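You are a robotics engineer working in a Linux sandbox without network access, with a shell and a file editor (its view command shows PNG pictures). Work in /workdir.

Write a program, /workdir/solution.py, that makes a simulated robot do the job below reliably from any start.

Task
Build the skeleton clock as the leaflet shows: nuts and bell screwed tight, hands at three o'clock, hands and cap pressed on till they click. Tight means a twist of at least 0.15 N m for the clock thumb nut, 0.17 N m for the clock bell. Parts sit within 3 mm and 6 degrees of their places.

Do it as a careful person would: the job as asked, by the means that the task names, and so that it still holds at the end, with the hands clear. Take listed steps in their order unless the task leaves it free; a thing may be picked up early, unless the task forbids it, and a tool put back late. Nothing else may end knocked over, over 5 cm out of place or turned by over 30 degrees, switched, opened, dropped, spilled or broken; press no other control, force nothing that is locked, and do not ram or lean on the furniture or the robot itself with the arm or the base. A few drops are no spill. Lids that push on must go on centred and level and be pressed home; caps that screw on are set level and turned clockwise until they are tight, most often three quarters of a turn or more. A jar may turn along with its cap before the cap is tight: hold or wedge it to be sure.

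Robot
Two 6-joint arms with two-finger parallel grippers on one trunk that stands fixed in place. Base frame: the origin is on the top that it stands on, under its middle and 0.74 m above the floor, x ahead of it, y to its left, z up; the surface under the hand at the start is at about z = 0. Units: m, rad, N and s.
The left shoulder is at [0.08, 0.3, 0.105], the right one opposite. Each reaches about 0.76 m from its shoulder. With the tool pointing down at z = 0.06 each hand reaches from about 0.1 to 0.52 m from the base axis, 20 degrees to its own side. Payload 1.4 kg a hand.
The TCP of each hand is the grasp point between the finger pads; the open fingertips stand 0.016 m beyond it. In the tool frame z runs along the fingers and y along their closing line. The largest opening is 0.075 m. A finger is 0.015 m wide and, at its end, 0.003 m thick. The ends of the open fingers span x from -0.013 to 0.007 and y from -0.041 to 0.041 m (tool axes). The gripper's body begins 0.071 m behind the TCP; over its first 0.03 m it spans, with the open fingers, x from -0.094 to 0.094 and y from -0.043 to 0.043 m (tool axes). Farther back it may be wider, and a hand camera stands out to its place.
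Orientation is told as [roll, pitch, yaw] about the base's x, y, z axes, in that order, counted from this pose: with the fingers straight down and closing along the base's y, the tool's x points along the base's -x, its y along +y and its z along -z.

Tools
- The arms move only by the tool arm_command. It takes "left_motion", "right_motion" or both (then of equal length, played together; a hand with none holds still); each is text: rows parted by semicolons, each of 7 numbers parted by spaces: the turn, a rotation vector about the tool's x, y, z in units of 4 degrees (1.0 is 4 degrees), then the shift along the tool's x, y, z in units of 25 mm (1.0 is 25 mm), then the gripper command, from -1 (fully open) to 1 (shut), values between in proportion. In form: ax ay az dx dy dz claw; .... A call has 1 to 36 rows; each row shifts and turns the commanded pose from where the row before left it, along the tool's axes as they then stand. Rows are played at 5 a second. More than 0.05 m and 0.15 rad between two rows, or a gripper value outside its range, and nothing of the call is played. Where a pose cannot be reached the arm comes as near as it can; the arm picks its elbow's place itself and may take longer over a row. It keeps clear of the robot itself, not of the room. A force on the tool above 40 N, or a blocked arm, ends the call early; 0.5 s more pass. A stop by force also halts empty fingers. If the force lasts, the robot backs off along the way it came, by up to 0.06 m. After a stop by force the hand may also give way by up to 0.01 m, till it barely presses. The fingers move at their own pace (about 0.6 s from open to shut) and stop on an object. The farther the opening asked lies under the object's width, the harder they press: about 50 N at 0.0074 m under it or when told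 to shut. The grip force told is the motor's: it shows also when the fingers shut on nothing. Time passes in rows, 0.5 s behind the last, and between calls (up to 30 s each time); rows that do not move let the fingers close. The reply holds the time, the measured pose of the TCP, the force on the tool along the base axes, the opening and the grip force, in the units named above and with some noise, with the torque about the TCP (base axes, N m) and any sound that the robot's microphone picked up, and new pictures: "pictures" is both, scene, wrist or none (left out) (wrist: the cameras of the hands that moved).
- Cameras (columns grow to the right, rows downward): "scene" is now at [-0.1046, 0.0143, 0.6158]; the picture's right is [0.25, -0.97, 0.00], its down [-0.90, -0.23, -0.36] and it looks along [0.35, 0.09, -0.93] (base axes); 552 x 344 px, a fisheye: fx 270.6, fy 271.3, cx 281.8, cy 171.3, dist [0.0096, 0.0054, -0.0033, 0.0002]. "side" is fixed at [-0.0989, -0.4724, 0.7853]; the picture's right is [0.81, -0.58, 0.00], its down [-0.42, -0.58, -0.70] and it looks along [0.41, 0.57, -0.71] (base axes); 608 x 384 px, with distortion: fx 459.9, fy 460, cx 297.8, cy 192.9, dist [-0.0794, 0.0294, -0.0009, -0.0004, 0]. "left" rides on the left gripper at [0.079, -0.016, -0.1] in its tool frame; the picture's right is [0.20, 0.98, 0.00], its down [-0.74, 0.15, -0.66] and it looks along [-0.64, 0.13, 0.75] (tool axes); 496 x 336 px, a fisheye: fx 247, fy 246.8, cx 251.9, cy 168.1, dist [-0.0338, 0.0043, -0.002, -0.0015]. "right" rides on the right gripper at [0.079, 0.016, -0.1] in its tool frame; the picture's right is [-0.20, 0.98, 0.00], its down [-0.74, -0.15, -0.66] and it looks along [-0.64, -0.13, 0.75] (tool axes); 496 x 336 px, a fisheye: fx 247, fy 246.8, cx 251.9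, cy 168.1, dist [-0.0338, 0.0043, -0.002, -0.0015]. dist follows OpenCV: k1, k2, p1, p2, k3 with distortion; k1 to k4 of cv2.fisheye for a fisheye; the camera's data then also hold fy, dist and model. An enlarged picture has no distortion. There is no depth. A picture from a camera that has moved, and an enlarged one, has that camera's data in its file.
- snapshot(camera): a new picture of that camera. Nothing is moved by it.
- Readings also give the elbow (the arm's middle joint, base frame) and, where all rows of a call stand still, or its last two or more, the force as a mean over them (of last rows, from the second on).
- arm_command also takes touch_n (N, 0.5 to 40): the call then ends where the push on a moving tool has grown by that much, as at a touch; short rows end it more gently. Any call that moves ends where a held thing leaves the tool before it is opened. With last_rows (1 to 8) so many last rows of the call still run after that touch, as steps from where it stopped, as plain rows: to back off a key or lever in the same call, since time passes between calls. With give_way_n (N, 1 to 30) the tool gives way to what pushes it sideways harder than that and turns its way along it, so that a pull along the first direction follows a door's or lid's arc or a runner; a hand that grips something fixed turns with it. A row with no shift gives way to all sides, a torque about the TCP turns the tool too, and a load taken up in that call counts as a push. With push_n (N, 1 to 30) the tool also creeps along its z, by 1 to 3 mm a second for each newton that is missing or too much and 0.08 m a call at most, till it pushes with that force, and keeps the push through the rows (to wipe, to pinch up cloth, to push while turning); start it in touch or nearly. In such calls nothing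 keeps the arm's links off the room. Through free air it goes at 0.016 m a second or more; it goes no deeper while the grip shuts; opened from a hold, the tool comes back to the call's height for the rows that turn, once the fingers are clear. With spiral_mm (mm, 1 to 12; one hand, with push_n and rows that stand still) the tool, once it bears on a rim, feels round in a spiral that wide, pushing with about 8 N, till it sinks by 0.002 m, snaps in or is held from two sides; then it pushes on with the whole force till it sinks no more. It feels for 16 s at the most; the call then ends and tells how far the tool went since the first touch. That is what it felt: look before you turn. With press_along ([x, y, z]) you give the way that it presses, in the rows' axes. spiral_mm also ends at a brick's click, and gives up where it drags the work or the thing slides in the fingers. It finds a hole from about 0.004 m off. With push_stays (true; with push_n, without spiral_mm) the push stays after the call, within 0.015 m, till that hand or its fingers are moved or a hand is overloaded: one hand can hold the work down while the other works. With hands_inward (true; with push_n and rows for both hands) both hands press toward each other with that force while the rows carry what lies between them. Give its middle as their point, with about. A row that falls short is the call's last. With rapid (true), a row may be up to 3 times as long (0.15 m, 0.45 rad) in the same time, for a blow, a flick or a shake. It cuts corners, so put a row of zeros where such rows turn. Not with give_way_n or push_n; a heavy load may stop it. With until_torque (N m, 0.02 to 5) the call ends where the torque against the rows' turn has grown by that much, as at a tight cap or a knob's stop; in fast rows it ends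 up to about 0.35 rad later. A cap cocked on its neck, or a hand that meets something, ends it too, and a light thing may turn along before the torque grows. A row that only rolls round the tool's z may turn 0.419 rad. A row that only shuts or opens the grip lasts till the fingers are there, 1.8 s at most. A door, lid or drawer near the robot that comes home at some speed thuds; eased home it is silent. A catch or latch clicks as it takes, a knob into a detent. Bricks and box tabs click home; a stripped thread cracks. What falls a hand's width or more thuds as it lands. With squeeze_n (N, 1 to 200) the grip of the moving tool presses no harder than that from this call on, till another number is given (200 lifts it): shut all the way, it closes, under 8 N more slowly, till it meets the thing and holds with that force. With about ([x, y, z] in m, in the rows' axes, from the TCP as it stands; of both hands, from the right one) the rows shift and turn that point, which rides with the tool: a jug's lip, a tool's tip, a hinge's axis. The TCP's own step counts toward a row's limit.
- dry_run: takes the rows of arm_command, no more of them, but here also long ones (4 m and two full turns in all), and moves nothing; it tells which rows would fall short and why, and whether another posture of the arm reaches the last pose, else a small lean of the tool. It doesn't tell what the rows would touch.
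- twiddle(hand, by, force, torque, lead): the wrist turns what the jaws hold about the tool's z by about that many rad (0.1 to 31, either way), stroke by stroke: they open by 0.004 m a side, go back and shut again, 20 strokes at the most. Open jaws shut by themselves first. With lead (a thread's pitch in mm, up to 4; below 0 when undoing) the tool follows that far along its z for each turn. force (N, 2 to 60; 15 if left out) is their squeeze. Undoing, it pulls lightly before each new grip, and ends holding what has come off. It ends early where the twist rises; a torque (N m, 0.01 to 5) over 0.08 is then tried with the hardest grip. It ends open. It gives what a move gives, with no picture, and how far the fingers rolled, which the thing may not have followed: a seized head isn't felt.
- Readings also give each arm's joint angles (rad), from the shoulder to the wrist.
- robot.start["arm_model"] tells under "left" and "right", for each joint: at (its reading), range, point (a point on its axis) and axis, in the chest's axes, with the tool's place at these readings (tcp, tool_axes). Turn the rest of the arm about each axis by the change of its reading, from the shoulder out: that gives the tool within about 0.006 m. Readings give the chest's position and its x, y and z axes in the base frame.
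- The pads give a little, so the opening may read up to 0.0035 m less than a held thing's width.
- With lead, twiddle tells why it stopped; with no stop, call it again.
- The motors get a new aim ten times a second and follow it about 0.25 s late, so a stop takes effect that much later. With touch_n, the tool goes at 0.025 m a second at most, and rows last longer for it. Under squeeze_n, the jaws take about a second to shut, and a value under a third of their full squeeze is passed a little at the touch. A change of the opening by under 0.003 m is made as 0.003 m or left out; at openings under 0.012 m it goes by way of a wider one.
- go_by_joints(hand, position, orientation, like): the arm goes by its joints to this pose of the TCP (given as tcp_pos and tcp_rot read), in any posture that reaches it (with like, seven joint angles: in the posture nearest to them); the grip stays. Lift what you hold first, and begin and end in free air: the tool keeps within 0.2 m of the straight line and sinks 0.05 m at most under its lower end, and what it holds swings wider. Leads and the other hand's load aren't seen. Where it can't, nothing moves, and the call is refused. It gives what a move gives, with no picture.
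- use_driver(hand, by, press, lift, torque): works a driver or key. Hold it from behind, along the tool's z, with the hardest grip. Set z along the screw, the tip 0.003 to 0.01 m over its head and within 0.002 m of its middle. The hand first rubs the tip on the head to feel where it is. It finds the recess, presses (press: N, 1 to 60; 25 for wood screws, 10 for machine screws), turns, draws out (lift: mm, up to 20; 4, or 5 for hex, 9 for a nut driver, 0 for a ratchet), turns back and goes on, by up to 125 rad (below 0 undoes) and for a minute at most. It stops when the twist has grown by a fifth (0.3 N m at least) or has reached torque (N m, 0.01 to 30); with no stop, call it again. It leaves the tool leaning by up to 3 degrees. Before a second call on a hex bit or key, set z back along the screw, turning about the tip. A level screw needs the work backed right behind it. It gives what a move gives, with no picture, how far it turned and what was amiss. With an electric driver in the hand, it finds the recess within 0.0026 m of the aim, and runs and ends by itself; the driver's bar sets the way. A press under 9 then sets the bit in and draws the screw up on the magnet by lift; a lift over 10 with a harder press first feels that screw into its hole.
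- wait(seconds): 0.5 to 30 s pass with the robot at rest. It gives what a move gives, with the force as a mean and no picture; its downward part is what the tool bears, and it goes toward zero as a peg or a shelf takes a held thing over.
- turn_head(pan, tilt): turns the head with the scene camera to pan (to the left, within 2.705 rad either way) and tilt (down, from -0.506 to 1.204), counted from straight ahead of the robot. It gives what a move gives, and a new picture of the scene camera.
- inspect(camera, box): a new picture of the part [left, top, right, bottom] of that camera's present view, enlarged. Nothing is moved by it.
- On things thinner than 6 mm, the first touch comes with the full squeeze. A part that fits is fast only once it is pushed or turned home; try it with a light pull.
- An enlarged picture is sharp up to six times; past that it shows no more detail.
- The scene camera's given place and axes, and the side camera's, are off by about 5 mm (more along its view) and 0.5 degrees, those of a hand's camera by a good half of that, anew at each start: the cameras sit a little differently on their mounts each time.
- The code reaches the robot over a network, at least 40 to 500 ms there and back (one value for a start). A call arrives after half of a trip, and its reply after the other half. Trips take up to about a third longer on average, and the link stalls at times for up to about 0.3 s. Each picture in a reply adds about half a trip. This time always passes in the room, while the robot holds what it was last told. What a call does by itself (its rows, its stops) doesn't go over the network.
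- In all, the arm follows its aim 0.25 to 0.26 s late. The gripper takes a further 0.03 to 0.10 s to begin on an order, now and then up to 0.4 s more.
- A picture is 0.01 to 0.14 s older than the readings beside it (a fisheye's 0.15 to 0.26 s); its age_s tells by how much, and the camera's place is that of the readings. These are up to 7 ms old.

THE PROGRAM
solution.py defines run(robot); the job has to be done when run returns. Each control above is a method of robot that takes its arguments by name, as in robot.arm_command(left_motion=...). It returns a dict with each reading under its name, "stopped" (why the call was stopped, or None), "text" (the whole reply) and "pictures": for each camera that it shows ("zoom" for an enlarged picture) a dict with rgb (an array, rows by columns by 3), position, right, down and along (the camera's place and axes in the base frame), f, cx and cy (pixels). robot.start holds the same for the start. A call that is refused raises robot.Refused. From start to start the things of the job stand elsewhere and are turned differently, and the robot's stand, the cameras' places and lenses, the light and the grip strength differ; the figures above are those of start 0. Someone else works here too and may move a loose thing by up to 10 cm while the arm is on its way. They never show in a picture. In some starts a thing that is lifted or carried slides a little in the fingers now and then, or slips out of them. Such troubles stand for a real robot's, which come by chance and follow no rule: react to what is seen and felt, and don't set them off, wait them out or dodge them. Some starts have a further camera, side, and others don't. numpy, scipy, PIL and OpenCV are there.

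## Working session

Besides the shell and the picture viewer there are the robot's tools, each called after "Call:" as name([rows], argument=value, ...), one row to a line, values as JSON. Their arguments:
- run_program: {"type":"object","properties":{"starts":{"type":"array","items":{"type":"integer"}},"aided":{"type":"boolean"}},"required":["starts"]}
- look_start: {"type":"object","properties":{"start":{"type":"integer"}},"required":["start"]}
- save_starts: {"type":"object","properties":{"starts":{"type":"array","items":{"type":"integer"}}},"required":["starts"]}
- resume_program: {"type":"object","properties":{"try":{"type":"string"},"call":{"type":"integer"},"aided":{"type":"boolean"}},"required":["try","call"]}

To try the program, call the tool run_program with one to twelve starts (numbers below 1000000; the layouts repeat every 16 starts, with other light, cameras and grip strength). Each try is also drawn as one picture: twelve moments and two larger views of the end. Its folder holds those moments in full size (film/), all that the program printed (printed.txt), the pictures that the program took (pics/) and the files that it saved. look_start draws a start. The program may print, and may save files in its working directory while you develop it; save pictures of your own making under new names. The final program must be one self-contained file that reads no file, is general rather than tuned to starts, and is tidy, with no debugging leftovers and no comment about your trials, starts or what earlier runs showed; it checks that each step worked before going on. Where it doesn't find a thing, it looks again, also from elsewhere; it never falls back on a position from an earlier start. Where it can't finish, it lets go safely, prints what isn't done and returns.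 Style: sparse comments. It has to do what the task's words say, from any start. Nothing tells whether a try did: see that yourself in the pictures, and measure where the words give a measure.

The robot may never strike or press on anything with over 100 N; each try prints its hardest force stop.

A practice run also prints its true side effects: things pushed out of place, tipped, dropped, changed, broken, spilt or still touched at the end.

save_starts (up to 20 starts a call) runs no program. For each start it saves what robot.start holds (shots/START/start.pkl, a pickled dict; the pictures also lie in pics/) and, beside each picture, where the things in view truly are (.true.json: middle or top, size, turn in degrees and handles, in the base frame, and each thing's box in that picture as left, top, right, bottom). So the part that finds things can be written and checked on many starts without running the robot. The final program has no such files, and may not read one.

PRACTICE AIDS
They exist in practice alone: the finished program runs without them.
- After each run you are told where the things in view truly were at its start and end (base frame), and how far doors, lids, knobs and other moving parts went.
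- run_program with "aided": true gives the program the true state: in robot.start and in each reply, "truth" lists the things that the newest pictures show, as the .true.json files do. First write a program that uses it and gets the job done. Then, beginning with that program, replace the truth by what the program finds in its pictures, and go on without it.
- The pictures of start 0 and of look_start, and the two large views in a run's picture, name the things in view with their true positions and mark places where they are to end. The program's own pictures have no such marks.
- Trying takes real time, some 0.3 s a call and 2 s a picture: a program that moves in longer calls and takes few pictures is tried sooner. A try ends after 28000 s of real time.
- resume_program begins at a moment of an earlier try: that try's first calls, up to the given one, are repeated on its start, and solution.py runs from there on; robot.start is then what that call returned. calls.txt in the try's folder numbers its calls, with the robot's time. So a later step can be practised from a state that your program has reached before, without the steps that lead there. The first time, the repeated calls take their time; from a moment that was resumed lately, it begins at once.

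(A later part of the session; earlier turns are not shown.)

```bash
cd /workdir && cat src/g_hands.py
```

```text
# ---------------------------------------------------------------- picking and placing

LEANS = (.1, .18, .25, .32, -.05, .4, -.2, .55, -.35, .7, -.48, -.6, .85, -.8, -.95, 1.)
WAYS = circle(24)


def backed(tool, by):
    return tool @ at(0, 0, -by)


def turned_like(M, other):
    """M, turned about its own z to be nearest to the other."""
    R = M[:3, :3].T @ other[:3, :3]
    return M @ at(0, 0, 0, np.arctan2(R[1, 0] - R[0, 1], R[0, 0] + R[1, 1]))


def clearance(tool, thing):
    """How far the tool has to draw back for its fingertips to be higher than the thing."""
    return max(thing.heights.max() - Gripper(0).lowest_finger(tool), 0) / max(-tool[2, 2], .5)


class Grip:
    """A way to hold a part by a waist; grasp is the TCP's pose in the part's axes."""

    def __init__(self, part, waist, grasp, worth=1.):
        self.part, self.waist, self.grasp, self.worth, self.merit = part, waist, grasp, worth, None

    def restings(self, spot, liking):
        """The best ways to leave the part on a spot, as (worth, goals); the more upright it ends there, the better."""
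        part, yaw = self.part, heading_of(self.grasp)
        if part is PLATE:
            return [(self.worth, self, lambda: [(spot, 1)])]
        x, _, z = (at(0, 0, 0, -yaw) @ self.grasp)[:3, 2]
        rests, leans = part.topples(yaw), wrap(np.arctan2(x, -z) - TILTS)
        worths = np.exp(-1.2 * abs(rests) - .8 * abs(wrap(TILTS - rests))) * (1 - .2 * abs(leans - .1))
        worths *= (abs(leans) < 1) & (rests == np.roll(rests, 1)) & (rests == np.roll(rests, -1))

        def goals(tilt):
            M = part.standing(pose(turn=(0, tilt, 0)) @ at(0, 0, -part.height / 2, -yaw))
            drop = max(1 - Gripper(self.waist.width + 8).lowest_finger(M @ self.grasp), 0)
            for way in WAYS:
                goal = at(*spot[:2], drop, way) @ M
                yield goal, liking(goal) * np.exp(-drop / 8)

        return [(self.worth * worths[i], self, partial(goals, TILTS[i])) for i in np.argsort(-worths)[:5] if worths[i]]

    def seatings(self, seat, eye):
        """The same for its seat, on which a round part may be turned any way; of another, much should show from eye."""
        part, turns = self.part, WAYS - heading_of(self.grasp)
        worth = self.worth * (1 - (lean_of(self.grasp) / .66) ** 2)
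        if part.keyed:
            rim = part.shape.edges[norm(part.shape.edges[:, :2], axis=1) > .4 * part.radius, :3]
            hidden = Gripper(self.waist.width).hides(carry(inv(self.grasp), rim), eye) | part.shape.hides(rim, carry(self.grasp, eye))
            turns, worth = [0], worth * (1 - .7 * hidden.mean() ** 2)
        return [(worth, self, lambda: ((seat @ at(0, 0, 0, turn), 1) for turn in turns))]


def grips(thing, waists, fine=False):
    """All ways in which the fingers fit round these waists of a thing and keep over what it lies on."""
    part, found, bottom = thing.part, [], thing.heights.min()
    ways, leans = (circle(48), np.arange(-1, 1.11, .05)) if fine else (WAYS, LEANS)
    first = np.arctan2(thing.place[2, 1], thing.place[2, 0]) if np.sin(tilt_of(thing.place)) > .05 else 0
    floor, leeway = (-1, 10) if part is PLATE else (bottom + 1.5, 5)
    for (rank, waist), yaw in product(enumerate(waists), (np.pi / 2, -np.pi / 2) if part is PLATE else first + ways):
        x, y, z = (thing.place @ at(0, 0, 0, yaw))[2, :3]
        for lean in leans if abs(y) < .3 else ():
            tool = thing.place @ waist.grasp(yaw, lean + np.arctan2(-x, z))
            lift = max(floor - Gripper(waist.width + 12).lowest_finger(tool), 0)
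            grasp = inv(thing.place) @ raised(tool, lift)
            own = carry(inv(grasp), part.points)
            if lift < leeway and all(Gripper(waist.width + by).finger_distance(own).min() > .9 for by in (3, 12)):
                found.append(Grip(part, waist, grasp, .8 ** rank * (1 - .2 * abs(lean - .1) - .5 * abs(y) - .04 * lift)))
    return found


class Handler(Bench):
    """Finds, picks up and sets down parts. While a part is held, hold is its pose in tool axes."""
    holder = held = hold = width = None
    barred = ()

    def find(self, part):
        """The loose parts of that kind, nearest first; if none is known, the bench is searched again."""
        for turn, arm in product((0, 1, 2), (self.left, self.right)):
            if self.loose(part) or self.confirm(part, .5):
                break
            print(f'Searching for the {part.name}.')
            self.search(part, self.cover(arm, turn))
        if not self.loose(part):
            raise Lost(f'the {part.name} is not to be found')
        return sorted(self.loose(part), key=lambda thing: self.left.radius(thing.middle) + 500 * (thing.score < .65))

    def locate(self, arm, thing, span):
        """Looks closely at a thing and corrects its place; tells whether it is there."""
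        part, before = thing.part, thing.place
        picture = arm.look(thing.middle, part.reach + span + 6, self.screens * (thing in self.things))
        loose = part.doubt(span, 4, .08)
        fits = [Fit(part.shape, before, [picture], loose, 2)]
        if span > 5 or fits[0].score < .6:
            stances = [at(0, 0, z) @ at(*-before[:2, 3]) @ before for z in range(-9, 10, 3)]
            for _, M in best_places(picture, part.rough, stances, grid(before[:2, 3], max(span, 8), 1.5), 1.5, 5, 4):
                fits.append(Fit(part.shape, M, [picture], loose, 1.5))
        fit = max(fits, key=lambda fit: rating(picture, part, fit) * min(fit.count / 60, 1) - .002 * (fit.pose - before)[2, 3] ** 2)
        if tilt_of(fit.pose) < .05:
            fit = Fit(part.shape, level(fit.pose), [picture], part.doubt(2, 3, .004), .7)
        dbg('locate', picture, part, fit, before)  #DBG
        if max(rating(picture, part, fit), fit.score - .1) < (.36 if norm((fit.pose - before)[:3, 3]) < 3.5 else .5):
            return False
        place = twelve_ahead(picture, fit.pose) if part is DIAL else fit.pose
        thing.place, thing.eye = place if part.keyed else turned_like(place, before), picture.camera[:3, 3]
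        self.things = [other for other in self.things if other is thing or other.part is PLATE
                       or norm(other.middle - thing.middle) > min(part.radius, 12) + min(other.part.radius, 12) - 4]
        return True

    def merit(self, arm, tool, start, gap, cloud):
        """How good it is to come straight from start to tool: 1 at best, not above 0 if it can't be done."""
        heading = wrap(heading_of(tool) - arm.bearing(tool[:3, 3]))
        if -tool[2, 2] < .45 or Gripper(gap).lowest(tool) < 4 or abs(heading) > 2.3:
            return -1.
        ease = arm.ease(cloud, tool, start)
        room = min(self.room(M, gap, cloud) for M in (start, (start + tool) / 2, tool)) + min(self.cramped, 4) if ease > 0 else 0
        return -1. if room < 1 else min(ease, room / 5) * (1 - .04 * abs(heading))

    def plan(self, arm, thing, options, rise):
        """The best (merit, grip, goal) among the options for taking the thing to a goal from rise above it."""
        cloud, known, best = self.cloud(arm, thing), {}, (0., None, None)
        for worth, grip, goals in sorted(options, key=lambda option: -option[0]):
            if best[0] > .85 * worth:
                break
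            if grip.merit is None:
                tool = thing.place @ grip.grasp
                barred = any(apart(bar, tool) < 25 and norm(turn_of(inv(bar) @ tool)) < .4 for bar in self.barred)
                grip.merit = 0 if barred else self.merit(arm, tool, backed(tool, clearance(tool, thing) + 12), grip.waist.width + 12, cloud)
            for goal, liking in goals() if grip.merit > .05 and worth * grip.merit > best[0] else ():
                tool = goal @ grip.grasp
                key = grip.waist, *np.round(tool[:3] * (12, 12, 12, .25)).ravel()
                if key not in known:
                    known[key] = self.merit(arm, tool, raised(tool, rise), grip.waist.width + 7, cloud)
                merit = worth * liking * (min(grip.merit, known[key]) + .1 * (grip.merit + known[key])) / 1.2
                if known[key] > .05 and merit > best[0]:
                    best = merit, grip, goal
        return best

    def pick(self, arm, thing, grip):
        """Takes the thing up; if it is not as planned, notes what was seen and gives up."""
        part, planned, grasp, width = thing.part, thing.place, grip.grasp, grip.waist.width
        clear = clearance(planned @ grasp, thing)
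        print('pick', arm.side, part.name, thing.middle.round(), 'tilt %.0f' % np.degrees(tilt_of(planned)), 'waist', part.waists.index(grip.waist), 'lean %.2f' % -np.arcsin((planned @ grasp)[2, 0]), 'merit %.2f' % grip.merit)  #DBG
        self.use(arm)
        arm.open(min(width + 13, 75))
        self.barred += planned @ grasp,
        self.go(arm, backed(planned @ grasp, clear + 22), then=[planned @ grasp], but=thing)
        for span, back in (20, clear + 6), (4, clear + 3):
            if not self.locate(arm, thing, span):
                self.forget(thing)
                self.seek(part, thing.middle)
                raise Trouble(f'the {part.name} is not where it was')
            if norm(turn_of(inv(planned) @ thing.place)) > .15 or apart(planned, thing.place) > 15:
                self.examine(thing, arm)
                raise Trouble(f'the {part.name} lies otherwise than it seemed')
            arm.settle(backed(thing.place @ grasp, back), 1.)
        if arm.feel(thing.place @ grasp) > (4 if part is PLATE else 2.5):
            st(arm, 'blocked')  #DBG
            arm.move(backed(arm.tool, clear + 10), pace=15)
            raise Trouble(f'something is in the way by the {part.name}')
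        self.locate(arm, thing, 2)
        arm.settle(thing.place @ grasp, 1.5, 1)
        arm.shut()
        st(arm, 'shut')  #DBG
        if not -4 < arm.gap - width < 1.5:
            self.release(arm, width + 13, clear + 10)
            self.examine(thing, arm)
            raise Trouble(f'the fingers missed the {part.name}')
        self.forget(thing)
        self.holder, self.held, self.hold, self.width = arm, part, inv(arm.tool) @ thing.place, width
        self.hold[1, 3] -= carry(self.hold, UP * grip.waist.height)[1]
        self.barred, self.cramped = (), 0
        arm.lift(30, 12)
        self.check_hold(arm, part)

    def check_hold(self, arm, part, picture=None):
        """Measures how the part sits in the fingers."""
        if self.slipped:
            raise Trouble(f'the {part.name} has slipped from the fingers')
        guess = arm.tool @ self.hold
        picture = picture or arm.look(carry(guess, UP * part.height / 2), part.reach + 10)
        fit = Fit(part.shape, guess, [picture], part.doubt(1.5, 1.5, .02), 1.5)
        pivot = arm.tool @ at(0, 0, TIP - 4)
        for enough, turns in (.6, (-.3, -.15, 0, .15, .3)), (.45, (-.9, -.75, -.6, -.45, .45, .6, .75, .9)):
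            if fit.score < enough:
                starts = [pivot @ pose((x, 0, z), (0, turn, 0)) @ inv(pivot) @ guess for x, z, turn in product((-3, 0, 3), (-3, 0, 3, 6), turns)]
                other = best_of(Fit(part.shape, M, [picture], part.doubt(2, 2, .08), 1.5) for M in starts)
                fit = other if other.score > max(fit.score + .08, 1 - enough) else fit
        dbg('hold', picture, part, fit, guess)  #DBG
        if fit.score > .4:
            ray, back = fit.pose[:3, 3] - picture.camera[:3, 3], (guess - fit.pose)[:3, 3]
            blur = (.02 + .25 * norm(ray) / picture.f) * norm(ray) / part.reach
            slide = .5 + norm(np.cross(back, ray)) / norm(ray)
            self.hold = inv(arm.tool) @ at(*ray * (back @ ray) / (ray @ ray) * blur ** 2 / (blur ** 2 + slide ** 2)) @ fit.pose

    def release(self, arm, gap, back):
        arm.relax()
        arm.open(min(gap, 75))
        self.holder = self.hold = None
        arm.follow([arm.solve(backed(arm.tool, by), arm.q, stiff=60.)[0] for by in np.linspace(0, back, 5)[1:]], pace=12)

    def let_go(self, arm, margin):
        thing = Thing(self.held, arm.tool @ self.hold)
        self.release(arm, self.width + 8, clearance(arm.tool, thing) + margin)
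        return thing

    @property
    def slipped(self):
        return self.holder is not None and self.holder.gap < self.width - 5

    def recover(self, look=True):
        """After a failed try: stands a part that is still held on the bench, or looks for one that fell."""
        arm, part = self.holder, self.held
        if self.slipped:
            middle = carry(arm.tool @ self.hold, UP * part.height / 2)
            self.release(arm, self.width + 8, 25)
            if look:
                self.seek(part, middle)
        elif arm:
            self.set_down(arm, part, islice(self.free_spots(arm, Thing(part, arm.tool @ self.hold)), 8))
        elif self.left.claw > .5:
            self.left.open(self.left.gap + 13)

    def bring(self, arm, part, goal, rise):
        """Lifts the held part off any pin that it is on, and carries it to rise above goal."""
        place, rods = inv(self.base) @ arm.tool @ self.hold, self.clock.rods
        lift = rods[norm(rods[:, :2] - place[:2, 3], axis=1) < 4, 4].max(initial=-99) + 5 - place[2, 3]
        if lift > 1:
            arm.lift(lift, 8)
        self.go(arm, raised(goal, rise) @ inv(self.hold), carry(self.hold, part.skin), then=[goal @ inv(self.hold)])
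        self.check_hold(arm, part)

    def set_down(self, arm, part, spots, liking=lambda goal: 1.):
        """Leaves the held part, as upright as it can, on the first of the spots that will do; gives it as it then lies."""
        grip = Grip(part, Waist(self.width, 0), inv(self.hold))
        grip.merit = 1.
        for spot in spots:
            merit, _, goal = self.plan(arm, None, grip.restings(spot, liking), 15)
            if merit:
                break
        else:
            raise Trouble(f'there is no room to put the {part.name} down')
        print('put', goal[:3, 3].round(), 'tilt %.0f' % np.degrees(tilt_of(goal)), 'lean %.2f' % -np.arcsin((goal @ grip.grasp)[2, 0]), 'merit %.2f' % merit)  #DBG
        upright = -self.hold[2, 2] > .6 and tilt_of(goal) < .05 and self.width == part.waist.width
        self.bring(arm, part, goal, 14)
        arm.feel(raised(goal, -4) @ inv(self.hold), 5, early=7)
        st(arm, 'set down')  #DBG
        thing = self.let_go(arm, 20)
        self.things.append(thing)
        if not (upright and self.locate(arm, thing, 8) or self.examine(thing)):
            self.seek(part, thing.middle)

    def free_spots(self, arm, thing):
        """Free spots that the arm and the left one reach, the handiest first; for the front plate, its pose on the rails."""
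        if thing.part is PLATE:
            yield self.rails
            return
        spots = grid((250, 150), (150, 400), 15)
        room = cKDTree(self.cloud(arm, thing)[:, :2]).query(spots[:, :2])[0] - max(thing.part.reach, 22)
        left, own = (np.array([some.radius(spot) for spot in spots]) for some in (self.left, arm))
        cost = np.maximum(abs(left - 290), abs(own - 290)) + .1 * norm(spots - self.base[:3, 3], axis=1) - 2 * np.minimum(room, 30)
        cost[~self.on_top(spots) | (room < 8) | (np.maximum(left, own) > 430) | (np.minimum(left, own) < 170)] = np.inf
        while np.isfinite(cost.min()):
            spot = spots[cost.argmin()]
            cost[norm(spots - spot, axis=1) < 35] = np.inf
            yield spot

    def is_bare(self, arm, spot, thing):
        """Whether a look shows nothing on the spot, but maybe the thing itself."""
        radius = max(thing.part.reach + 8, 28)
        if norm((thing.middle - spot)[:2]) < radius + thing.part.reach + 15 and thing.heights.min() < 5:
            return True
        picture = self.view(arm, spot, radius + 25)
        if not picture:
            return False
        points = disc(spot, radius, 2)
        points = points[picture.inside(points) & ~Gripper(arm.gap + 4).hides(carry(inv(arm.tool), points), arm.eye[:3, 3])]
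        if len(points) < radius ** 2 / 3:
            return False
        colours = picture.colours(points) + 1
        r, g, b = (colours / np.median(colours, 0)).T
        odd = (abs(r - b) > .09 * (r + g + b)) | (abs(np.log((r + g + b) / 3)) > .55)
        print('   bare', spot, len(points), odd.mean().round(3))  #DBG
        return odd.mean() < .01

    def prospects(self, thing, seat):
        """A measure of how well the left hand could go on with the thing from a pose: stand it up, or take it to the seat."""
        part, cloud, known = thing.part, self.cloud(self.left, thing), {}

        def liking(goal):
            tilt, key = tilt_of(goal), tuple(np.round(np.r_[5 * goal[:3, 2], goal[:2, 3] / 15]))
            if np.sin(tilt) < .4:
                turn = yaw_of(inv(seat) @ goal) - self.left.bearing(goal[:3, 3]) + self.left.bearing(seat[:3, 3])
                return .65 + .35 * np.cos(turn) if part.keyed else 1.
            if key not in known:
                yaw, lean = np.arctan2(goal[2, 1], goal[2, 0]), min(.37 * tilt, .58)
                tools = [goal @ part.waist.grasp(*way) for way in ((yaw, lean - tilt), (yaw + np.pi, tilt - lean))]
                known[key] = max(self.merit(self.left, tool, backed(tool, 25), part.waist.width + 12, cloud) for tool in tools)
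            return .4 + .6 * max(known[key], 0)

        return liking

    def stagings(self, thing, liking):
        """Arms and grips for the thing, and spots to take it to; those that leave it best come first."""
        arms = sorted((self.left, self.right), key=lambda arm: arm.radius(thing.middle))
        ways = {arm: grips(thing, thing.part.waists, self.cramped > 0) for arm in arms if arm.radius(thing.middle) < 740}
        for least, arm in product((.35, .09, 0), ways):
            for spot in islice(self.free_spots(arm, thing), 16):
                options = [option for way in ways[arm] for option in way.restings(spot, liking) if option[0] > least]
                merit, grip, _ = self.plan(arm, thing, options, 15)
                ways[arm] = [way for way in ways[arm] if way.merit is None or way.merit > .05]
                if merit > least:
                    yield arm, grip, spot

    def blocker(self, thing, liking):
        """A loose part without which the thing could be taken."""
        others = [other for other in self.things if other is not thing and other.part is not PLATE and other.sure]
        for other in sorted(others, key=lambda other: norm(other.middle - thing.middle))[:3]:
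            other.sure = False
            free = norm(other.middle - thing.middle) < 200 and any(self.stagings(thing, liking))
            other.sure = True
            if free:
                return other
        return None

    def nudge(self, thing):
        """Pushes a thing that can't be gripped toward open room with the shut fingers."""
        arm, middle, low = self.nearer(thing.middle), thing.middle, thing.heights.min()
        points, cloud, best = carry(thing.place, thing.part.skin), self.cloud(arm, thing), (0., None, None)
        walls = cKDTree(cloud[cloud[:, 2] > low + 6][:, :2])
        for way in circle(16):
            push = np.array([np.cos(way), np.sin(way), 0])
            rooms = np.array([min(walls.query((points + by * push)[:, :2])[0].min(), 35) for by in (0, 12, 24, 36)])
            end = middle + 50 * push
            gain = 6 + rooms[-1] - rooms[0] - .3 * (max(arm.radius(end), 450) - max(arm.radius(middle), 450))
            if rooms.min() < rooms[0] - 2 or gain < best[0] or not np.any(self.floors(end[None])):
                continue
            tip = middle * (1, 1, 0) + (low + 5) * UP - (((middle - points) @ push).max() + 12) * push
            for turn, lean in product((0, .7, -.7, 1.4, -1.4), (.1, .45, -.25, .75)):
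                tool = tool_at(tip, arm.bearing(tip) + turn, lean)
                merit = gain * min(self.merit(arm, tool, backed(tool, clearance(tool, thing) + 12), 0, np.vstack([cloud, points])),
                                   self.merit(arm, at(*48 * push) @ tool, tool, 0, cloud))
                if merit > best[0]:
                    best = merit, tool, push
        merit, tool, push = best
        print('nudge', thing.part.name, middle.round(), 'merit %.1f' % merit, push)  #DBG
        if merit:
            self.use(arm)
            arm.open(0)
            self.go(arm, backed(tool, clearance(tool, thing) + 12), then=[tool])
            if arm.feel(tool) < 4:
                arm.feel(at(*48 * push) @ tool, 12, 4, 35)
            self.release(arm, 0, clearance(tool, thing) + 12)
            arm.open(40)
            self.forget(thing)
            self.seek(thing.part, middle + 36 * push)

    def stage(self, thing, seat, onward=True):
        """Moves the thing to a bare spot, and there turns it nearer to how the left hand can take it to its seat."""
        part, liking = thing.part, self.prospects(thing, seat)
        for arm, grip, spot in islice(self.stagings(thing, liking), 12):
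            if part is PLATE or self.is_bare(arm, spot, thing):
                self.pick(arm, thing, grip)
                return self.set_down(arm, part, [spot], liking)
        other = onward and self.cramped and self.blocker(thing, liking)
        self.barred, self.cramped = (), self.cramped + 1
        if other and self.cramped % 2 == 0:
            return self.stage(other, seat, False)
        thing = self.examine(thing)
        if thing and self.cramped > 2 and part is not PLATE:
            self.nudge(thing)
        raise Trouble(f'there is no way to take the {part.name}')
```

```bash
cd /workdir && cat src/h_build.py; cat sol_main.py
```

```text
# ---------------------------------------------------------------- building

TIGHT = {NUT: .15, BELL: .17}
TRAVEL = {NUT: 6, BELL: 3, HOUR: 1, MINUTE: 1, CAP: 1}


class Builder(Handler):
    """Puts the parts on the clock. Seats are poses in the base's axes; at rise above its seat, a part meets its pin."""
    drift, drags = np.eye(4), ()

    def rebase(self, place):
        before, self.base, self.drift = self.base, level(place, DECK), np.eye(4)
        for thing in self.fixed:
            thing.place = self.base @ inv(before) @ thing.place

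    def sight(self, arm, point, part, place):
        """A picture of the clock round a point on it, and the base's pose as it shows behind the part."""
        screens, doubt = [(part.shape, place)], (3, 3, 3, .015, .015, .02)
        picture = arm.look(carry(self.base, point), 90)
        fit = Fit(self.clock, self.base @ self.drift, [picture], doubt, 2, screens)
        if fit.score < .62:
            stances = [at(0, 0, self.base[2, 3] + up, yaw_of(self.base) + turn)
                       for up, turn in product(range(-6, 7, 3), (-.09, -.045, 0, .045, .09))]
            starts = [M for _, M in best_places(picture, self.clock, stances, grid(self.base[:2, 3], 24, 2), 2, 4, 4)]
            fit = best_of([fit] + [Fit(self.clock, M, [picture], doubt, 2, screens) for M in [self.base] + starts])
        fit = Fit(self.clock, fit.pose, [picture], (1, 1, 1, .006, .006, .006), .7, screens)
        dbg('base', picture, None, fit, self.base, self.clock, screens)  #DBG
        if fit.score < .45:
            fit = fit_widely(arm.look(carry(self.base, (10, 0, 0)), 230, screens), self.clock, self.base, 110, .54)
            if fit.score > .6:
                self.rebase(fit.pose)
            raise Trouble('the clock does not show where it was')
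        if apart(fit.pose, self.base) > 4:
            self.rebase(fit.pose)
        self.drift = inv(self.base) @ fit.pose
        return picture, fit.pose

    def gauge(self, arm, part, seat, rise):
        """The seat's pose as seen, and the held part's pose in the seat's axes."""
        picture, base = self.sight(arm, carry(seat, UP * rise * .6), part, arm.tool @ self.hold)
        self.check_hold(arm, part, picture)
        off = inv(base @ seat) @ arm.tool @ self.hold
        print('   miss', off[:3, 3].round(2), np.degrees(turn_of(off)).round(2))  #DBG
        return base @ seat, off

    def line_up(self, arm, part, seat, rise, free):
        """Brings the held part to just over its pins, by sight; if not free, it is on one of them already."""
        for count in range(10):
            goal, off = self.gauge(arm, part, seat, rise)
            aside, turn = off[:2, 3], abs(yaw_of(off)) * part.radius * part.keyed
            steady = norm(aside) < .5 + .04 * count and (count or not free)
            if count == 9 or steady and off[2, 3] < rise + 4.5 and tilt_of(off) < .012 + .002 * count and turn < 1:
                return goal
            over = goal @ at(*aside * (.35 if count > 1 else 0), rise + (2 if count else 3)) @ inv(self.hold)
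            askew = norm(turn_of(inv(arm.tool) @ over)) > .12
            if askew and self.merit(arm, goal @ inv(self.hold), over, self.width, self.cloud(arm)) <= 0:
                raise Trouble(f'the {part.name} has turned in the fingers')
            arm.approach(over) if free else arm.move(over, pace=5)

    def enter(self, arm, part, seat, rise, end, free):
        """Gets the held part over the tip of its pin and down to end. After a miss it tries a little nearer or farther;
        a part that is on one pin and has caught on another is rubbed across the middle."""
        for shift in 0, 0, .9, -.9, 1.6, -1.6:
            sightline = turned_like(np.eye(4), inv(self.base) @ arm.tool @ DOWN)[:3, 0]
            goal = self.line_up(arm, part, at(*shift * free * sightline) @ seat, rise, free)
            arm.feel(raised(goal, max(rise - 8, -1.5)) @ inv(self.hold), 6, 2, 9)
            goal, off = self.gauge(arm, part, seat, rise)
            for _ in range(0 if free else 4):
                if part.highest(off) < max(rise - 3.5, 1.8):
                    break
                st(arm, f'caught {part.highest(off):.1f}')  #DBG
                arm.relax()
                mirrored = at(*-1.5 * off[:2, 3], max(part.highest(off) - 5, -1.5), -yaw_of(off))
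                arm.move(goal @ mirrored @ inv(self.hold), pace=1)
                goal, off = self.gauge(arm, part, seat, rise)
            st(arm, f'entered {rise - part.highest(off):.1f}')  #DBG
            if part.highest(off) < max(rise - 3.5, 1.8) and norm(off[:2, 3]) < 2:
                if rise - end < 12 or arm.feel(raised(goal, end) @ inv(self.hold), 8, 2, np.inf) < 3:
                    return
                goal, off = self.gauge(arm, part, seat, rise)
                st(arm, f'stuck {part.highest(off):.1f}')  #DBG
                if part.highest(off) < end + 3.5:
                    return
            arm.move(raised(arm.tool, rise + 5 - off[2, 3]), pace=8)
        raise Trouble(f'the {part.name} does not go onto its pin')

    def thread(self, arm, part, seat, rises):
        """Lowers the held part down its pins till it rests."""
        for rise, onward in zip(rises, (*rises[1:], -8)):
            self.enter(arm, part, seat, rise, onward + 7, rise == rises[0])

    def seated(self, arm, part, seat, rise):
        """The part and its pose in the base's axes, if from some side it shows on its pin."""
        middle = UP * part.height / 2
        near = apart(arm.tool, self.base @ seat) < 25 and arm.tool[2, 2] < -.9
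        goals, best = list(islice(self.viewpoints(arm, carry(self.base @ seat, middle)), 3)), (.5, None, None)
        for goal in [None] * int(near) + goals:
            if goal is not None and not self.goes(arm, goal):
                continue
            _, base = self.sight(arm, seat[:3, 3], part, self.base @ seat)
            picture = arm.look(carry(base @ seat, middle), part.reach + 15, [(self.clock, base)])
            fit = Fit(part.shape, base @ seat, [picture], part.doubt(1, 2, .02), 1.5)
            if fit.score < .65:
                stances = [at(0, 0, up, turn) for up, turn in product(np.arange(0, rise, 2.5), circle(2 * part.turns if part.keyed else 1))]
                scores = [picture.scan(part.rough, base @ seat @ stance, np.zeros((1, 3)), 2)[0] for stance in stances]
                others = [Fit(part.shape, base @ seat @ stances[i], [picture], part.doubt(1, 2, .04), 1.5) for i in np.argsort(scores)[-5:]]
                fit = max([fit] + others, key=lambda other: (other.score + .04 * (other is fit)) * min(other.count / (fit.count + 1), 1))
            dbg('seated', picture, part, fit, base @ seat)  #DBG
            place = twelve_ahead(picture, fit.pose) if part is DIAL else fit.pose
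            ray, off = place[:3, 3] - picture.camera[:3, 3], (base @ seat - place)[:2, 3]
            place = at(*ray * np.clip(ray[:2] @ off / (ray[:2] @ ray[:2] + .06 * ray @ ray), -.025, .025)) @ place
            if fit.score > best[0] and fit.count > 50 and apart(place, base @ seat) < 5:
                best = fit.score, Thing(part, place, eye=picture.camera[:3, 3]), inv(base) @ place
            if best[0] > .65:
                break
        return best[1:]

    def sweep(self, arm, waist, axis):
        """The widest range of headings, clockwise, through which the hand can turn a waist on this upright axis."""
        cloud, best, run = self.cloud(arm), [], []
        for heading in arm.bearing(axis) + np.arange(1.8, -1.65, -.1):
            tool = at(*axis) @ waist.grasp(heading, .1)
            free = arm.ease(cloud, tool, raised(tool, 5)) > 0 and self.room(raised(tool, 2), waist.width + 13, cloud) > 0
            run = run + [heading] if free else []
            best = max(best, run, key=len)
        if len(best) < 4:
            raise Trouble('there is no room to turn the hand')
        return best

    def take_hold(self, arm, thing, waist, heading, squeeze):
        """Shuts the fingers, which are over it, round a part on its thread."""
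        if not self.locate(arm, thing, 3):
            raise Trouble(f'the {thing.part.name} does not show on its thread')
        goal = at(*thing.place[:3, 3] + UP) @ waist.grasp(heading, .1)
        height = arm.tool[2, 3] - goal[2, 3]
        if height > 8:
            arm.settle(raised(goal, height), 1., 2)
            if arm.feel(goal) > 2.5:
                self.release(arm, waist.width + 13, height)
                raise Trouble(f'something is in the way by the {thing.part.name}')
        arm.settle(goal, 1., 2)
        arm.shut(squeeze)
        if abs(arm.gap + 1 - waist.width) > 3:
            self.release(arm, waist.width + 13, 40)
            raise Trouble(f'the fingers missed the {thing.part.name}')

    def run_down(self, arm, thing):
        """Turns a part down its thread, stroke by stroke, till it resists; gives the wrist's torque in free strokes."""
        part, waist, drags = thing.part, thing.part.waist, []
        headings = self.sweep(arm, waist, thing.place[:3, 3])

        def grasp(heading, up):
            return at(*thing.place[:3, 3] + up * UP) @ waist.grasp(heading, .1)

        arm.open(waist.width + 13)
        self.go(arm, grasp(headings[0], part.height - waist.floor + 8))
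        for _ in range(80 * TRAVEL[part] // len(headings) + 2):
            self.take_hold(arm, thing, waist, headings[0], 30 if part is NUT else 200)
            axis, start = thing.place[:3, 3], arm.tool
            stopped = arm.move(*(spun(start, axis, heading - headings[0]) for heading in headings[1:]), until_torque=.2)
            st(arm, f'turned z {thing.place[2, 3]:.1f}')  #DBG
            if stopped and arm.gap > waist.width - 4:
                break
            drags.append(arm.torque[2])
            arm.open(waist.width + 13)
            now = int(np.argmin(abs(wrap(headings - heading_of(arm.tool)))))
            arm.move(*(grasp(heading, 3) for heading in headings[now::-1]), fine=False)
        else:
            self.take_hold(arm, thing, waist, headings[0], 200)
        self.drags += tuple(drags[:-1])
        return min(np.median(self.drags or [.15]), .15)

    def screw(self, arm, thing):
        """Screws a part home, at last by its widest waist and in small steps; tells whether it got tight."""
        part, waist = thing.part, thing.part.waists[-1]
        drag, torques = self.run_down(arm, thing), []
        if waist is not part.waist:
            heading = np.median(self.sweep(arm, waist, thing.place[:3, 3])) + .1
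            self.release(arm, waist.width + 13, 15)
            self.go(arm, at(*thing.place[:3, 3] + 36 * UP) @ waist.grasp(heading, .1))
            self.take_hold(arm, thing, waist, heading, 200)
        arm.shut()
        while len(torques) < 18 and not (len(torques) > 1 and min(torques[-2:]) > TIGHT[part] + .06):
            arm.move(spun(arm.tool, thing.place[:3, 3], -.03), pace=10)
            torques.append(arm.torque[2] - drag)
            st(arm, f'tighten {drag:.2f}')  #DBG
        self.release(arm, waist.width + 13, part.height - waist.height + 39)
        return min(torques[-2:]) > TIGHT[part] + .06 or np.median(torques[-8:]) > TIGHT[part] + .03

    def press(self, arm, thing):
        """Pushes on the part's top with the fingertips, either side of the arbor; tells whether it clicked."""
        part, cloud = thing.part, self.cloud(arm)

        def over(up, turn, lean):
            top = carry(thing.place, UP * part.height)
            return tool_at(top + up * UP, arm.bearing(top) + turn, lean) @ at(-3, 0)

        way = max(product((0, .6, -.6), (.1, .25)), key=lambda way: arm.ease(cloud, over(0, *way), over(15, *way)) - way[1])
        arm.open(20)
        self.go(arm, over(14, *way))
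        for up in 6, 3:
            if not self.locate(arm, thing, 3):
                raise Trouble(f'the {part.name} does not show on the arbor')
            arm.approach(over(up, *way))
        arm.open(3 if part is CAP else 7)
        arm.feel(over(-2, *way), 5, early=4)
        for force in 10, 15, 20, 25, 30, None:
            if arm.clicked:
                break
            if force:
                arm.send([arm.row()] * 10, push_n=force, press_along=[float(k) for k in -arm.tool[2, :3]])
            else:
                arm.move(raised(arm.tool, -4), pace=1)
            st(arm, f'pressed {force} {arm.reply.get("heard")}')  #DBG
        arm.lift(20, 4)
        arm.hang_free()
        self.release(arm, 24, 30)
        return arm.clicked

    def fetch(self, part, seat, rise, thing=None):
        """Gets such a part into the left hand, held so that it can go to the seat; gives the seat as it will be turned."""
        arm, seat = self.left, self.base @ seat
        for _ in range(5):
            things = [thing] if thing else self.find(part)
            for thing in things:
                options = [option for grip in grips(thing, [part.waist]) for option in grip.seatings(seat, arm.eye[:3, 3])]
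                merit, grip, goal = self.plan(arm, thing, options, rise + 12)
                print('plan', part.name, thing.middle.round(), round(thing.score, 2), 'tilt %.0f' % np.degrees(tilt_of(thing.place)), 'merit', round(merit, 2))  #DBG
                if merit > .2 / (1 + 3 * self.cramped):
                    self.pick(arm, thing, grip)
                    return inv(self.base) @ goal
            self.stage(things[self.cramped % len(things)], seat)
            thing = None
        raise Trouble(f'the {part.name} does not come within reach')

    def fit(self, part, seat, *rises):
        """Puts such a part on its seat and makes it fast; tells whether it was felt or heard to be fast."""
        arm, travel = self.left, TRAVEL.get(part, 0)
        rest, placed, fast, tries = raised(seat, travel), False, not travel, 0
        for _ in range(20):
            try:
                placed &= self.holder is None or self.slipped
                self.recover(not placed)
                thing, place = self.seated(arm, part, seat if fast else rest, rises[0]) if placed else (None, None)
                up = part.highest(inv(seat) @ place) if thing else np.inf
                askew = abs(yaw_of(inv(seat) @ place)) * part.keyed if thing else 0
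                if up < travel + 2 and tilt_of(place) < .07 and askew < (.09 if tries or not travel else .05):
                    if (fast or arm.clicked and part not in TIGHT) and up < 2 or tries > 2:
                        self.clock.add(part.shape, seat, edges=True)
                        self.fixed.append(Thing(part, self.base @ seat))
                        return tries < 3 or fast and up < 2
                    tries += 1
                    fast = self.screw(arm, thing) if part in TIGHT else self.press(arm, thing)
                    continue
                if placed and not thing and self.seek(part, carry(self.base, seat[:3, 3])):
                    placed = any(apart(other.place, self.base @ seat) < 4 for other in self.loose(part))
                    if placed:
                        self.things = [other for other in self.things if apart(other.place, self.base @ seat) > 4]
                        continue
                turned = self.fetch(part, rest, rises[0], thing)
                placed, fast, tries, arm.clicked = False, not travel, 0, False
                self.bring(arm, part, self.base @ turned, rises[0] + 10)
                placed = True
                self.thread(arm, part, turned, rises)
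                if part.keyed: self.gauge(arm, part, turned, 0)  #DBG
                self.let_go(arm, 35)
            except Trouble as trouble:
                print(f'Trying again: {trouble}.')
        raise Lost(f'the {part.name} does not get into its place')

    def withdraw(self):
        """Lets go of whatever is held, on the bench if it can, and parks both arms."""
        for step in self.recover, lambda: self.use(self.right), lambda: self.use(self.left):
            try:
                step()
            except (Trouble, Lost) as trouble:
                print(f'While withdrawing: {trouble}.')


def steps():
    """The leaflet's steps: the part, its seat, and how far above its resting place it meets pins."""
    train = [(part, at(x, y), top) for part, (x, y, top) in zip((BARREL, BRASS, COPPER, ESCAPE, ANCHOR), PINS.values())]
    frame = [(PILLAR, at(x, y), 57) for x, y in STUDS] + [(PLATE, at(0, 0, 44), 44, 13, 3)]
    fixings = [(NUT, at(x, y, 47), 4) for x, y in STUDS] + [(BELL, at(130, 0, 19), 22)]
    face = [(DIAL, at(0, 0, 41), 41, 6), (HOUR, at(0, 0, 58, -np.pi / 2), 29), (MINUTE, at(0, 0, 68), 19), (CAP, at(0, 0, 78), 9)]
    return train + frame + fixings + face


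def run(robot):
    builder, todo = Builder(robot), steps()
    try:
        builder.survey()
        while todo:
            if not builder.fit(*todo[0]):
                print(f'Not sure: the {todo[0][0].name} is in its place, but was not felt or heard to be fast.')
            del todo[0]
    except (Trouble, Lost) as trouble:
        print(f'Stopped: {trouble}. Not done: {", ".join(step[0].name for step in todo)}.')
    else:
        print('The clock is built.')
    builder.withdraw()
import sys; sys.path.insert(0,'/workdir')
import xrun,dbg,numpy as np
CK={};STEPS=range(19);P=.15;SCREW=False;LIMIT=2000
def main(S,R,b):
    dbg.inject(S,R,P,LIMIT+R.n);steps=S.steps();lost=0
    if not SCREW: steps=[(s[0],S.raised(s[1],S.TRAVEL[s[0]]),*s[2:]) if s[0] in S.TIGHT else s for s in steps];S.TRAVEL.pop(S.NUT);S.TRAVEL.pop(S.BELL)
    try:
        if b.base is None: b.survey();dbg.things(b);dbg.save(b,'00')
        for i in STEPS:
            if i<len(b.fixed) and len(STEPS)==19: continue
            try:
                if not b.fit(*steps[i]): print('NOT FAST')
            except S.Lost as e:
                print('Stopped',e);lost+=1;b.fixed.append(S.Thing(steps[i][0],b.base@steps[i][1]));b.cramped=0
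                if lost>1: return
            dbg.save(b,'%02d'%(i+1))
        print('BUILT' if not lost else 'NOT BUILT')
    finally:
        if len(STEPS): b.withdraw()
def run(robot): xrun.go(robot,main,CK or None)
```

```bash
cd /workdir && cat dbg.py xrun.py op.py a10.py a8.py sim.py
```

```text
"""dev-only helpers that the #DBG lines call"""
import dev,pickle,numpy as np,cv2,time,os,harness as H,traceback
class D: n=0;robot=None;quiet=False;log=[]
def install(S,robot):
    D.robot=R=H.Rec(robot,False);H.patch(S)
    def tw(M): return S.twist(M)*[1,1,1,57.3,57.3,57.3]
    def f(v,k=1): return '['+' '.join('%.*f'%(k,x) for x in v)+']'
    def dbg(name,p,part,fit,guess,shape=None,screens=()):
        if not p: return
        sh=shape or part.shape;fn='%04d_%s'%(R.n,name)
        print('  ',fn,part.name[:6] if part else '','%.2f/%d'%(fit.score,fit.count),f(tw(S.inv(guess)@fit.pose)),'tilt%.0f'%np.degrees(S.tilt_of(fit.pose)))
        cv2.imwrite(fn+'.jpg',dev.draw(p,[(sh,fit.pose,screens)])[...,::-1],[1,80])
        D.log.append(dict(n=R.n,name=name,part=part and part.name,pose=fit.pose,guess=guess,camera=p.camera,f=p.f,cx=p.middle[0],cy=p.middle[1],png=cv2.imencode('.png',p.shot['rgb'])[1],grey=p.grey,gap=getattr(p.screens[0][0],'half',0)*2 if p.screens else 0,tool=p.screens[0][1] if p.screens else None,score=fit.score))
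    def st(A,tag=''): print('  ',R.n,tag,'tip',f(S.carry(A.tool,(0,0,16))),'lag',f(tw(S.inv(A.reading)@A.aim)[:3]),'F',f(A.force),'M',f(A.torque,2),'gap %.1f'%A.gap,(A.reply['stopped'] or '')[:40])
    def keep_tile(spot,p): D.log.append(dict(n=0,name='tile',part=None,spot=spot,camera=p.camera,f=p.f,cx=p.middle[0],cy=p.middle[1],png=cv2.imencode('.png',p.shot['rgb'])[1],grey=p.grey,gap=p.screens[0][0].half*2,tool=p.screens[0][1]))
    S.dbg,S.st,S.tw,S.ff,S.keep_tile=dbg,st,tw,f,keep_tile
    return R
def save(b,name):
    S=dev.sys.modules['S'];parts=S.LOOSE+[S.PLATE]
    class P(pickle.Pickler):
        def persistent_id(s,o):
            if o is D.robot: return 'robot'
            if isinstance(o,S.Part): return o.name
    with open(f'ck_{name}_{D.robot.n}.pkl','wb') as fh: P(fh).dump(b)
    print('== checkpoint',name,D.robot.n,'t=%.0f cpu=%.0f'%(b.left.reply['t'],time.process_time()),flush=True)
def load(path,robot=None):
    dev.sys.modules['S'].Finisher=dev.sys.modules['S'].Builder
    S=dev.sys.modules['S'];parts={p.name:p for p in S.LOOSE+[S.PLATE]}
    class U(pickle.Unpickler):
        def persistent_load(s,k): return D.robot if k=='robot' else parts[k]
    b=U(open(path,'rb')).load()
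    for a in b.left,b.right:
        a.trail=getattr(a,"trail",[]);a.errors=np.r_[a.errors,0,0,0][:19];a.limits[2,0]=S.STRETCHED
    if getattr(b,"site",None) is None: b.site=b.base
    if not hasattr(b,"rails"): b.rails=S.level(b.loose(S.PLATE)[0].place,12) if b.loose(S.PLATE) else None
    if D.robot is not None: D.robot.n=int(path.split('_')[-1][:-4])
    return b
def things(b):
    S=dev.sys.modules['S']
    print(' '.join('%s%.2f(%d,%d%s)'%(t.part.name[:3],t.score,*t.middle[:2],',%d°'%np.degrees(S.tilt_of(t.place)) if S.tilt_of(t.place)>.07 else '') for t in sorted(b.things,key=lambda t:t.part.name) if t.score>.55))
def finish(): pickle.dump(D.log,open('fits.pkl','wb'))
def inject(S,R,p,limit=3000):
    """practice only: lets go of a carried part now and then, to exercise the recovery"""
    rng=np.random.default_rng(int(abs(R.start['right_tcp_pos'][0])*1e5+abs(R.start['left_wrist_torque'][0])*1e3));go,send=S.Bench.go,S.Arm.send;D.drop=False
    def go2(self,arm,goal,load=None,**k):
        D.drop=load is not None and rng.random()<p
        try: return go(self,arm,goal,load,**k)
        finally: D.drop=False
    def send2(self,rows,**o):
        if R.n>limit: raise RuntimeError('call limit')
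        if not D.drop or len(rows)<9: return send(self,rows,**o)
        D.drop=False;k=int(rng.integers(3,8) if rng.random()<.6 else rng.integers(3,len(rows)-3));c=max(1-(self.gap+5)/37.5,-1)
        r=send(self,rows[:k-2]+[' '.join(x.split()[:6])+' %.3f'%c for x in rows[k-2:k+1]],**o)
        print('   EVENT INJECTED drop at row',k,'of',len(rows),S.carry(self.tool,(0,0,16)).round(),r)
        self.claw=c;send(self,[self.row()]*3);self.claw=1.;send(self,[self.row()]*6);self.aim=self.reading
        return 'injected drop'
    S.Bench.go,S.Arm.send=go2,send2
"""dev-only: run an experiment function with output to out.txt"""
import dev,dbg,traceback,contextlib,numpy as np
def go(robot,fn,ck=None):
    S=dev.load();R=dbg.install(S,robot)
    with open('out.txt','w',1) as fh, contextlib.redirect_stdout(fh):
      try: fn(S,R,dbg.load('/workdir/runs/'+ck) if ck else S.Builder(R))
      except Exception: traceback.print_exc(file=fh)
      finally: dbg.finish()
def truth(R,name,near=None,cam='left'):
    r=R.snapshot(camera=cam);ts=[t for t in r.get('truth',[]) if name in str(t.get('name'))]
    if near is not None: ts=sorted(ts,key=lambda t:np.linalg.norm(1000*np.array(t['centre'][:2])-near[:2]))[:1]
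    return [{k:v for k,v in t.items() if k not in('box','name','size','boxes')} for t in ts] or str(r.get('truth'))[:300]
"""offline pictures from a run's pics folder: op.pic(b,arm,run,n,gap)"""
import json,cv2,numpy as np,dev,dbg,glob
S=dev.load();S.st=S.dbg=lambda *a,**k:None
def ck(run,k='00'): return dbg.load(sorted(glob.glob(f'/workdir/runs/{run}/ck_{k}_*'))[0])
def pic(b,arm,run,n,gap=30):
    f=f'/workdir/runs/{run}/pics/{n:03d}_zoom';shot=json.load(open(f+'.json'));shot['rgb']=cv2.imread(f+'.png')[...,::-1].copy()
    R=S.shot_pose(shot)@S.inv(arm.mount);arm.q=arm.solve(R,true=False,margin=-1.)[0];arm.note(R);tool=arm.tool
    p=S.Picture(shot,tool@arm.eye,[(S.Gripper(gap),tool),*b.screens]);p.grey=arm.grey;return p
import op,numpy as np,dev,mont,time
S=op.S;run='048_start84';b=op.ck(run,'04');part=S.ANCHOR
true=b.base[:3,3]+(117,20,10);ims=[]
for n in 403,407,409:
    p=op.pic(b,b.left,run,n,22);c=[]
    for way in S.circle(24):
        M=S.at(*true,way)@S.pose(turn=(np.radians(94),0,0))@S.at(0,0,-21)
        for y in S.circle(12): c.append((p.scan(part.shape,M@S.at(0,0,0,y),S.grid((0,0),5,1.25),2.5).max(),way,M@S.at(0,0,0,y)))
    c.sort(key=lambda c:-c[0]);fs=[S.Fit(part.shape,M,[p],part.doubt(4,6,.15),3) for _,_,M in c[:16]];f=S.best_of(fs)
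    print(n,'best %.2f rating %.2f'%(f.score,S.rating(p,part,f)),f.count,round(f.weakest,2),S.carry(f.pose,part.skin)[:,2].min().round(),np.degrees(S.tilt_of(f.pose)).round(),S.carry(f.pose,(0,0,21)).round(),'scan core %.2f full %.2f'%tuple(p.scan(s,f.pose,np.zeros((1,3)),2.5)[0] for s in(part.core,part.shape)))
    c=p.pixels(S.carry(S.inv(p.camera),true)).astype(int)
    ims.append(dev.draw(p,[(part.shape,f.pose)],4,.6)[4*c[1]-220:4*c[1]+220,4*c[0]-220:4*c[0]+220])
mont.mont(ims,'v/a.png',3,440)
import ex,numpy as np,sys,dev,mont
S=ex.S
es=ex.ents(sys.argv[1]+':examine');pics=[ex.pic(e) for e in es];part=ex.P[es[0]['part']]
thing=S.Thing(part,es[0]['guess'],eye=pics[0].camera[:3,3])
print('guess',thing.middle.round(),np.degrees(S.tilt_of(thing.place)).round(),thing.heights.min().round())
spots=S.disc(thing.middle,20,1.5)+max(thing.heights.min()-4,0)*S.UP
gs=[]
for i,p in enumerate(pics):
    for tipped in False,True:
        ss=S.sightings(p,part,spots,1.5,tipped)[:3];gs+=ss
        print(i,tipped,[(s.middle.round().tolist(),round(np.degrees(S.tilt_of(s.place))),round(s.score,2)) for s in ss])
for g in [thing]+gs:
    s=S.agreed(part,[g],pics);print(s.middle.round(),round(np.degrees(S.tilt_of(s.place))),round(s.score,2))
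"""offline planning with a stub robot"""
import dev,dbg,glob,numpy as np,time
S=dev.load();S.st=S.dbg=lambda *a,**k:None
def follow(self,*legs,**k):
    path=[q for leg in legs for q in leg]
    if path: self.q=path[-1];self.reading=self.aim=self.chain(self.q)[0]
S.Arm.follow=follow;S.Arm.allows=lambda self,path:min(map(self.elbow_room,path))>0;S.Arm.look=lambda self,*a:self.tool@self.eye
def ck(run,k='00'): return dbg.load(sorted(glob.glob(f'/workdir/runs/{run}/ck_{k}_*'))[0])
import io,contextlib,sys
def stub():
    A,B=S.Arm,S.Builder
    A.send=lambda self,*a,**k:None
    def op(self,gap): self.gap=gap;self.claw=1-gap/37.5
    A.open=op
    def shut(self,*a): self.gap=self.want-1
    A.shut=shut
    pick=B.pick
    def pk(self,arm,thing,grip): arm.want=grip.waist.width;return pick(self,arm,thing,grip)
    B.pick=pk
    B.locate=lambda *a:True;B.check_hold=lambda *a:None;B.is_bare=lambda *a:True
    def examine(self,thing,arm=None):
        if thing in self.things and S.tilt_of(thing.place)<.5: thing.place=thing.part.standing(S.level(thing.place))
        return thing
    B.examine=examine
    B.gauge=lambda self,arm,part,seat,rise:(self.base@seat,S.inv(self.base@seat)@arm.tool@self.hold)
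    def seated(self,arm,part,seat,rise):
        n=len(list(self.viewpoints(arm,(self.base@seat)[:3,3])))
        if n<2: print('FEW VIEWS',n)
        return S.Thing(part,self.base@seat),seat
    B.seated=seated
    def screw(self,arm,thing):
        for w in thing.part.waists:
            h=self.sweep(arm,w,thing.place[:3,3]);print('sweep',len(h))
            arm.open(w.width+13);self.go(arm,S.at(*thing.place[:3,3]+36*S.UP)@w.grasp(np.median(h)+.1,.1))
        return True
    B.screw=screw
    press=B.press
    def pr(self,arm,thing): press(self,arm,thing);return True
    B.press=pr
def play(run,fix=None,k='00'):
    b=ck(run,k);line=[]
    if fix: fix(b)
    for i,step in enumerate(S.steps()):
        if i<len(b.fixed): continue
        out=io.StringIO();t=time.time()
        with contextlib.redirect_stdout(out):
            try: b.fit(*step)
            except Exception as e: print('FAIL',repr(e));b.clock.add(step[0].shape,step[1],edges=True);b.fixed.append(S.Thing(step[0],b.base@step[1]))
        w=[]
        for l in out.getvalue().split('\n'):
            p=l.split()
            if l.startswith('pick'): w.append('%s%s/%s'%(p[1][0].upper(),p[p.index('lean')+1],p[-1]))
            elif l.startswith('put'): w.append('put'+('' if p[p.index('tilt')+1]=='0' else p[p.index('tilt')+1]))
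            elif l.startswith('sweep'): w.append('sw'+p[1])
            elif l.startswith(('Trying','FAIL','FEW')) and l[:50] not in w: w.append(l[:50])
        line.append(step[0].name[:3]+':'+' '.join(w[:8]).replace('0.','.'))
    return run+' '+' | '.join(line)
if __name__=='__main__':
    stub();S.Builder.search=lambda *a:False
    from multiprocessing import Pool
    for l in Pool(2).map(play,sys.argv[1:]): print(l)
```

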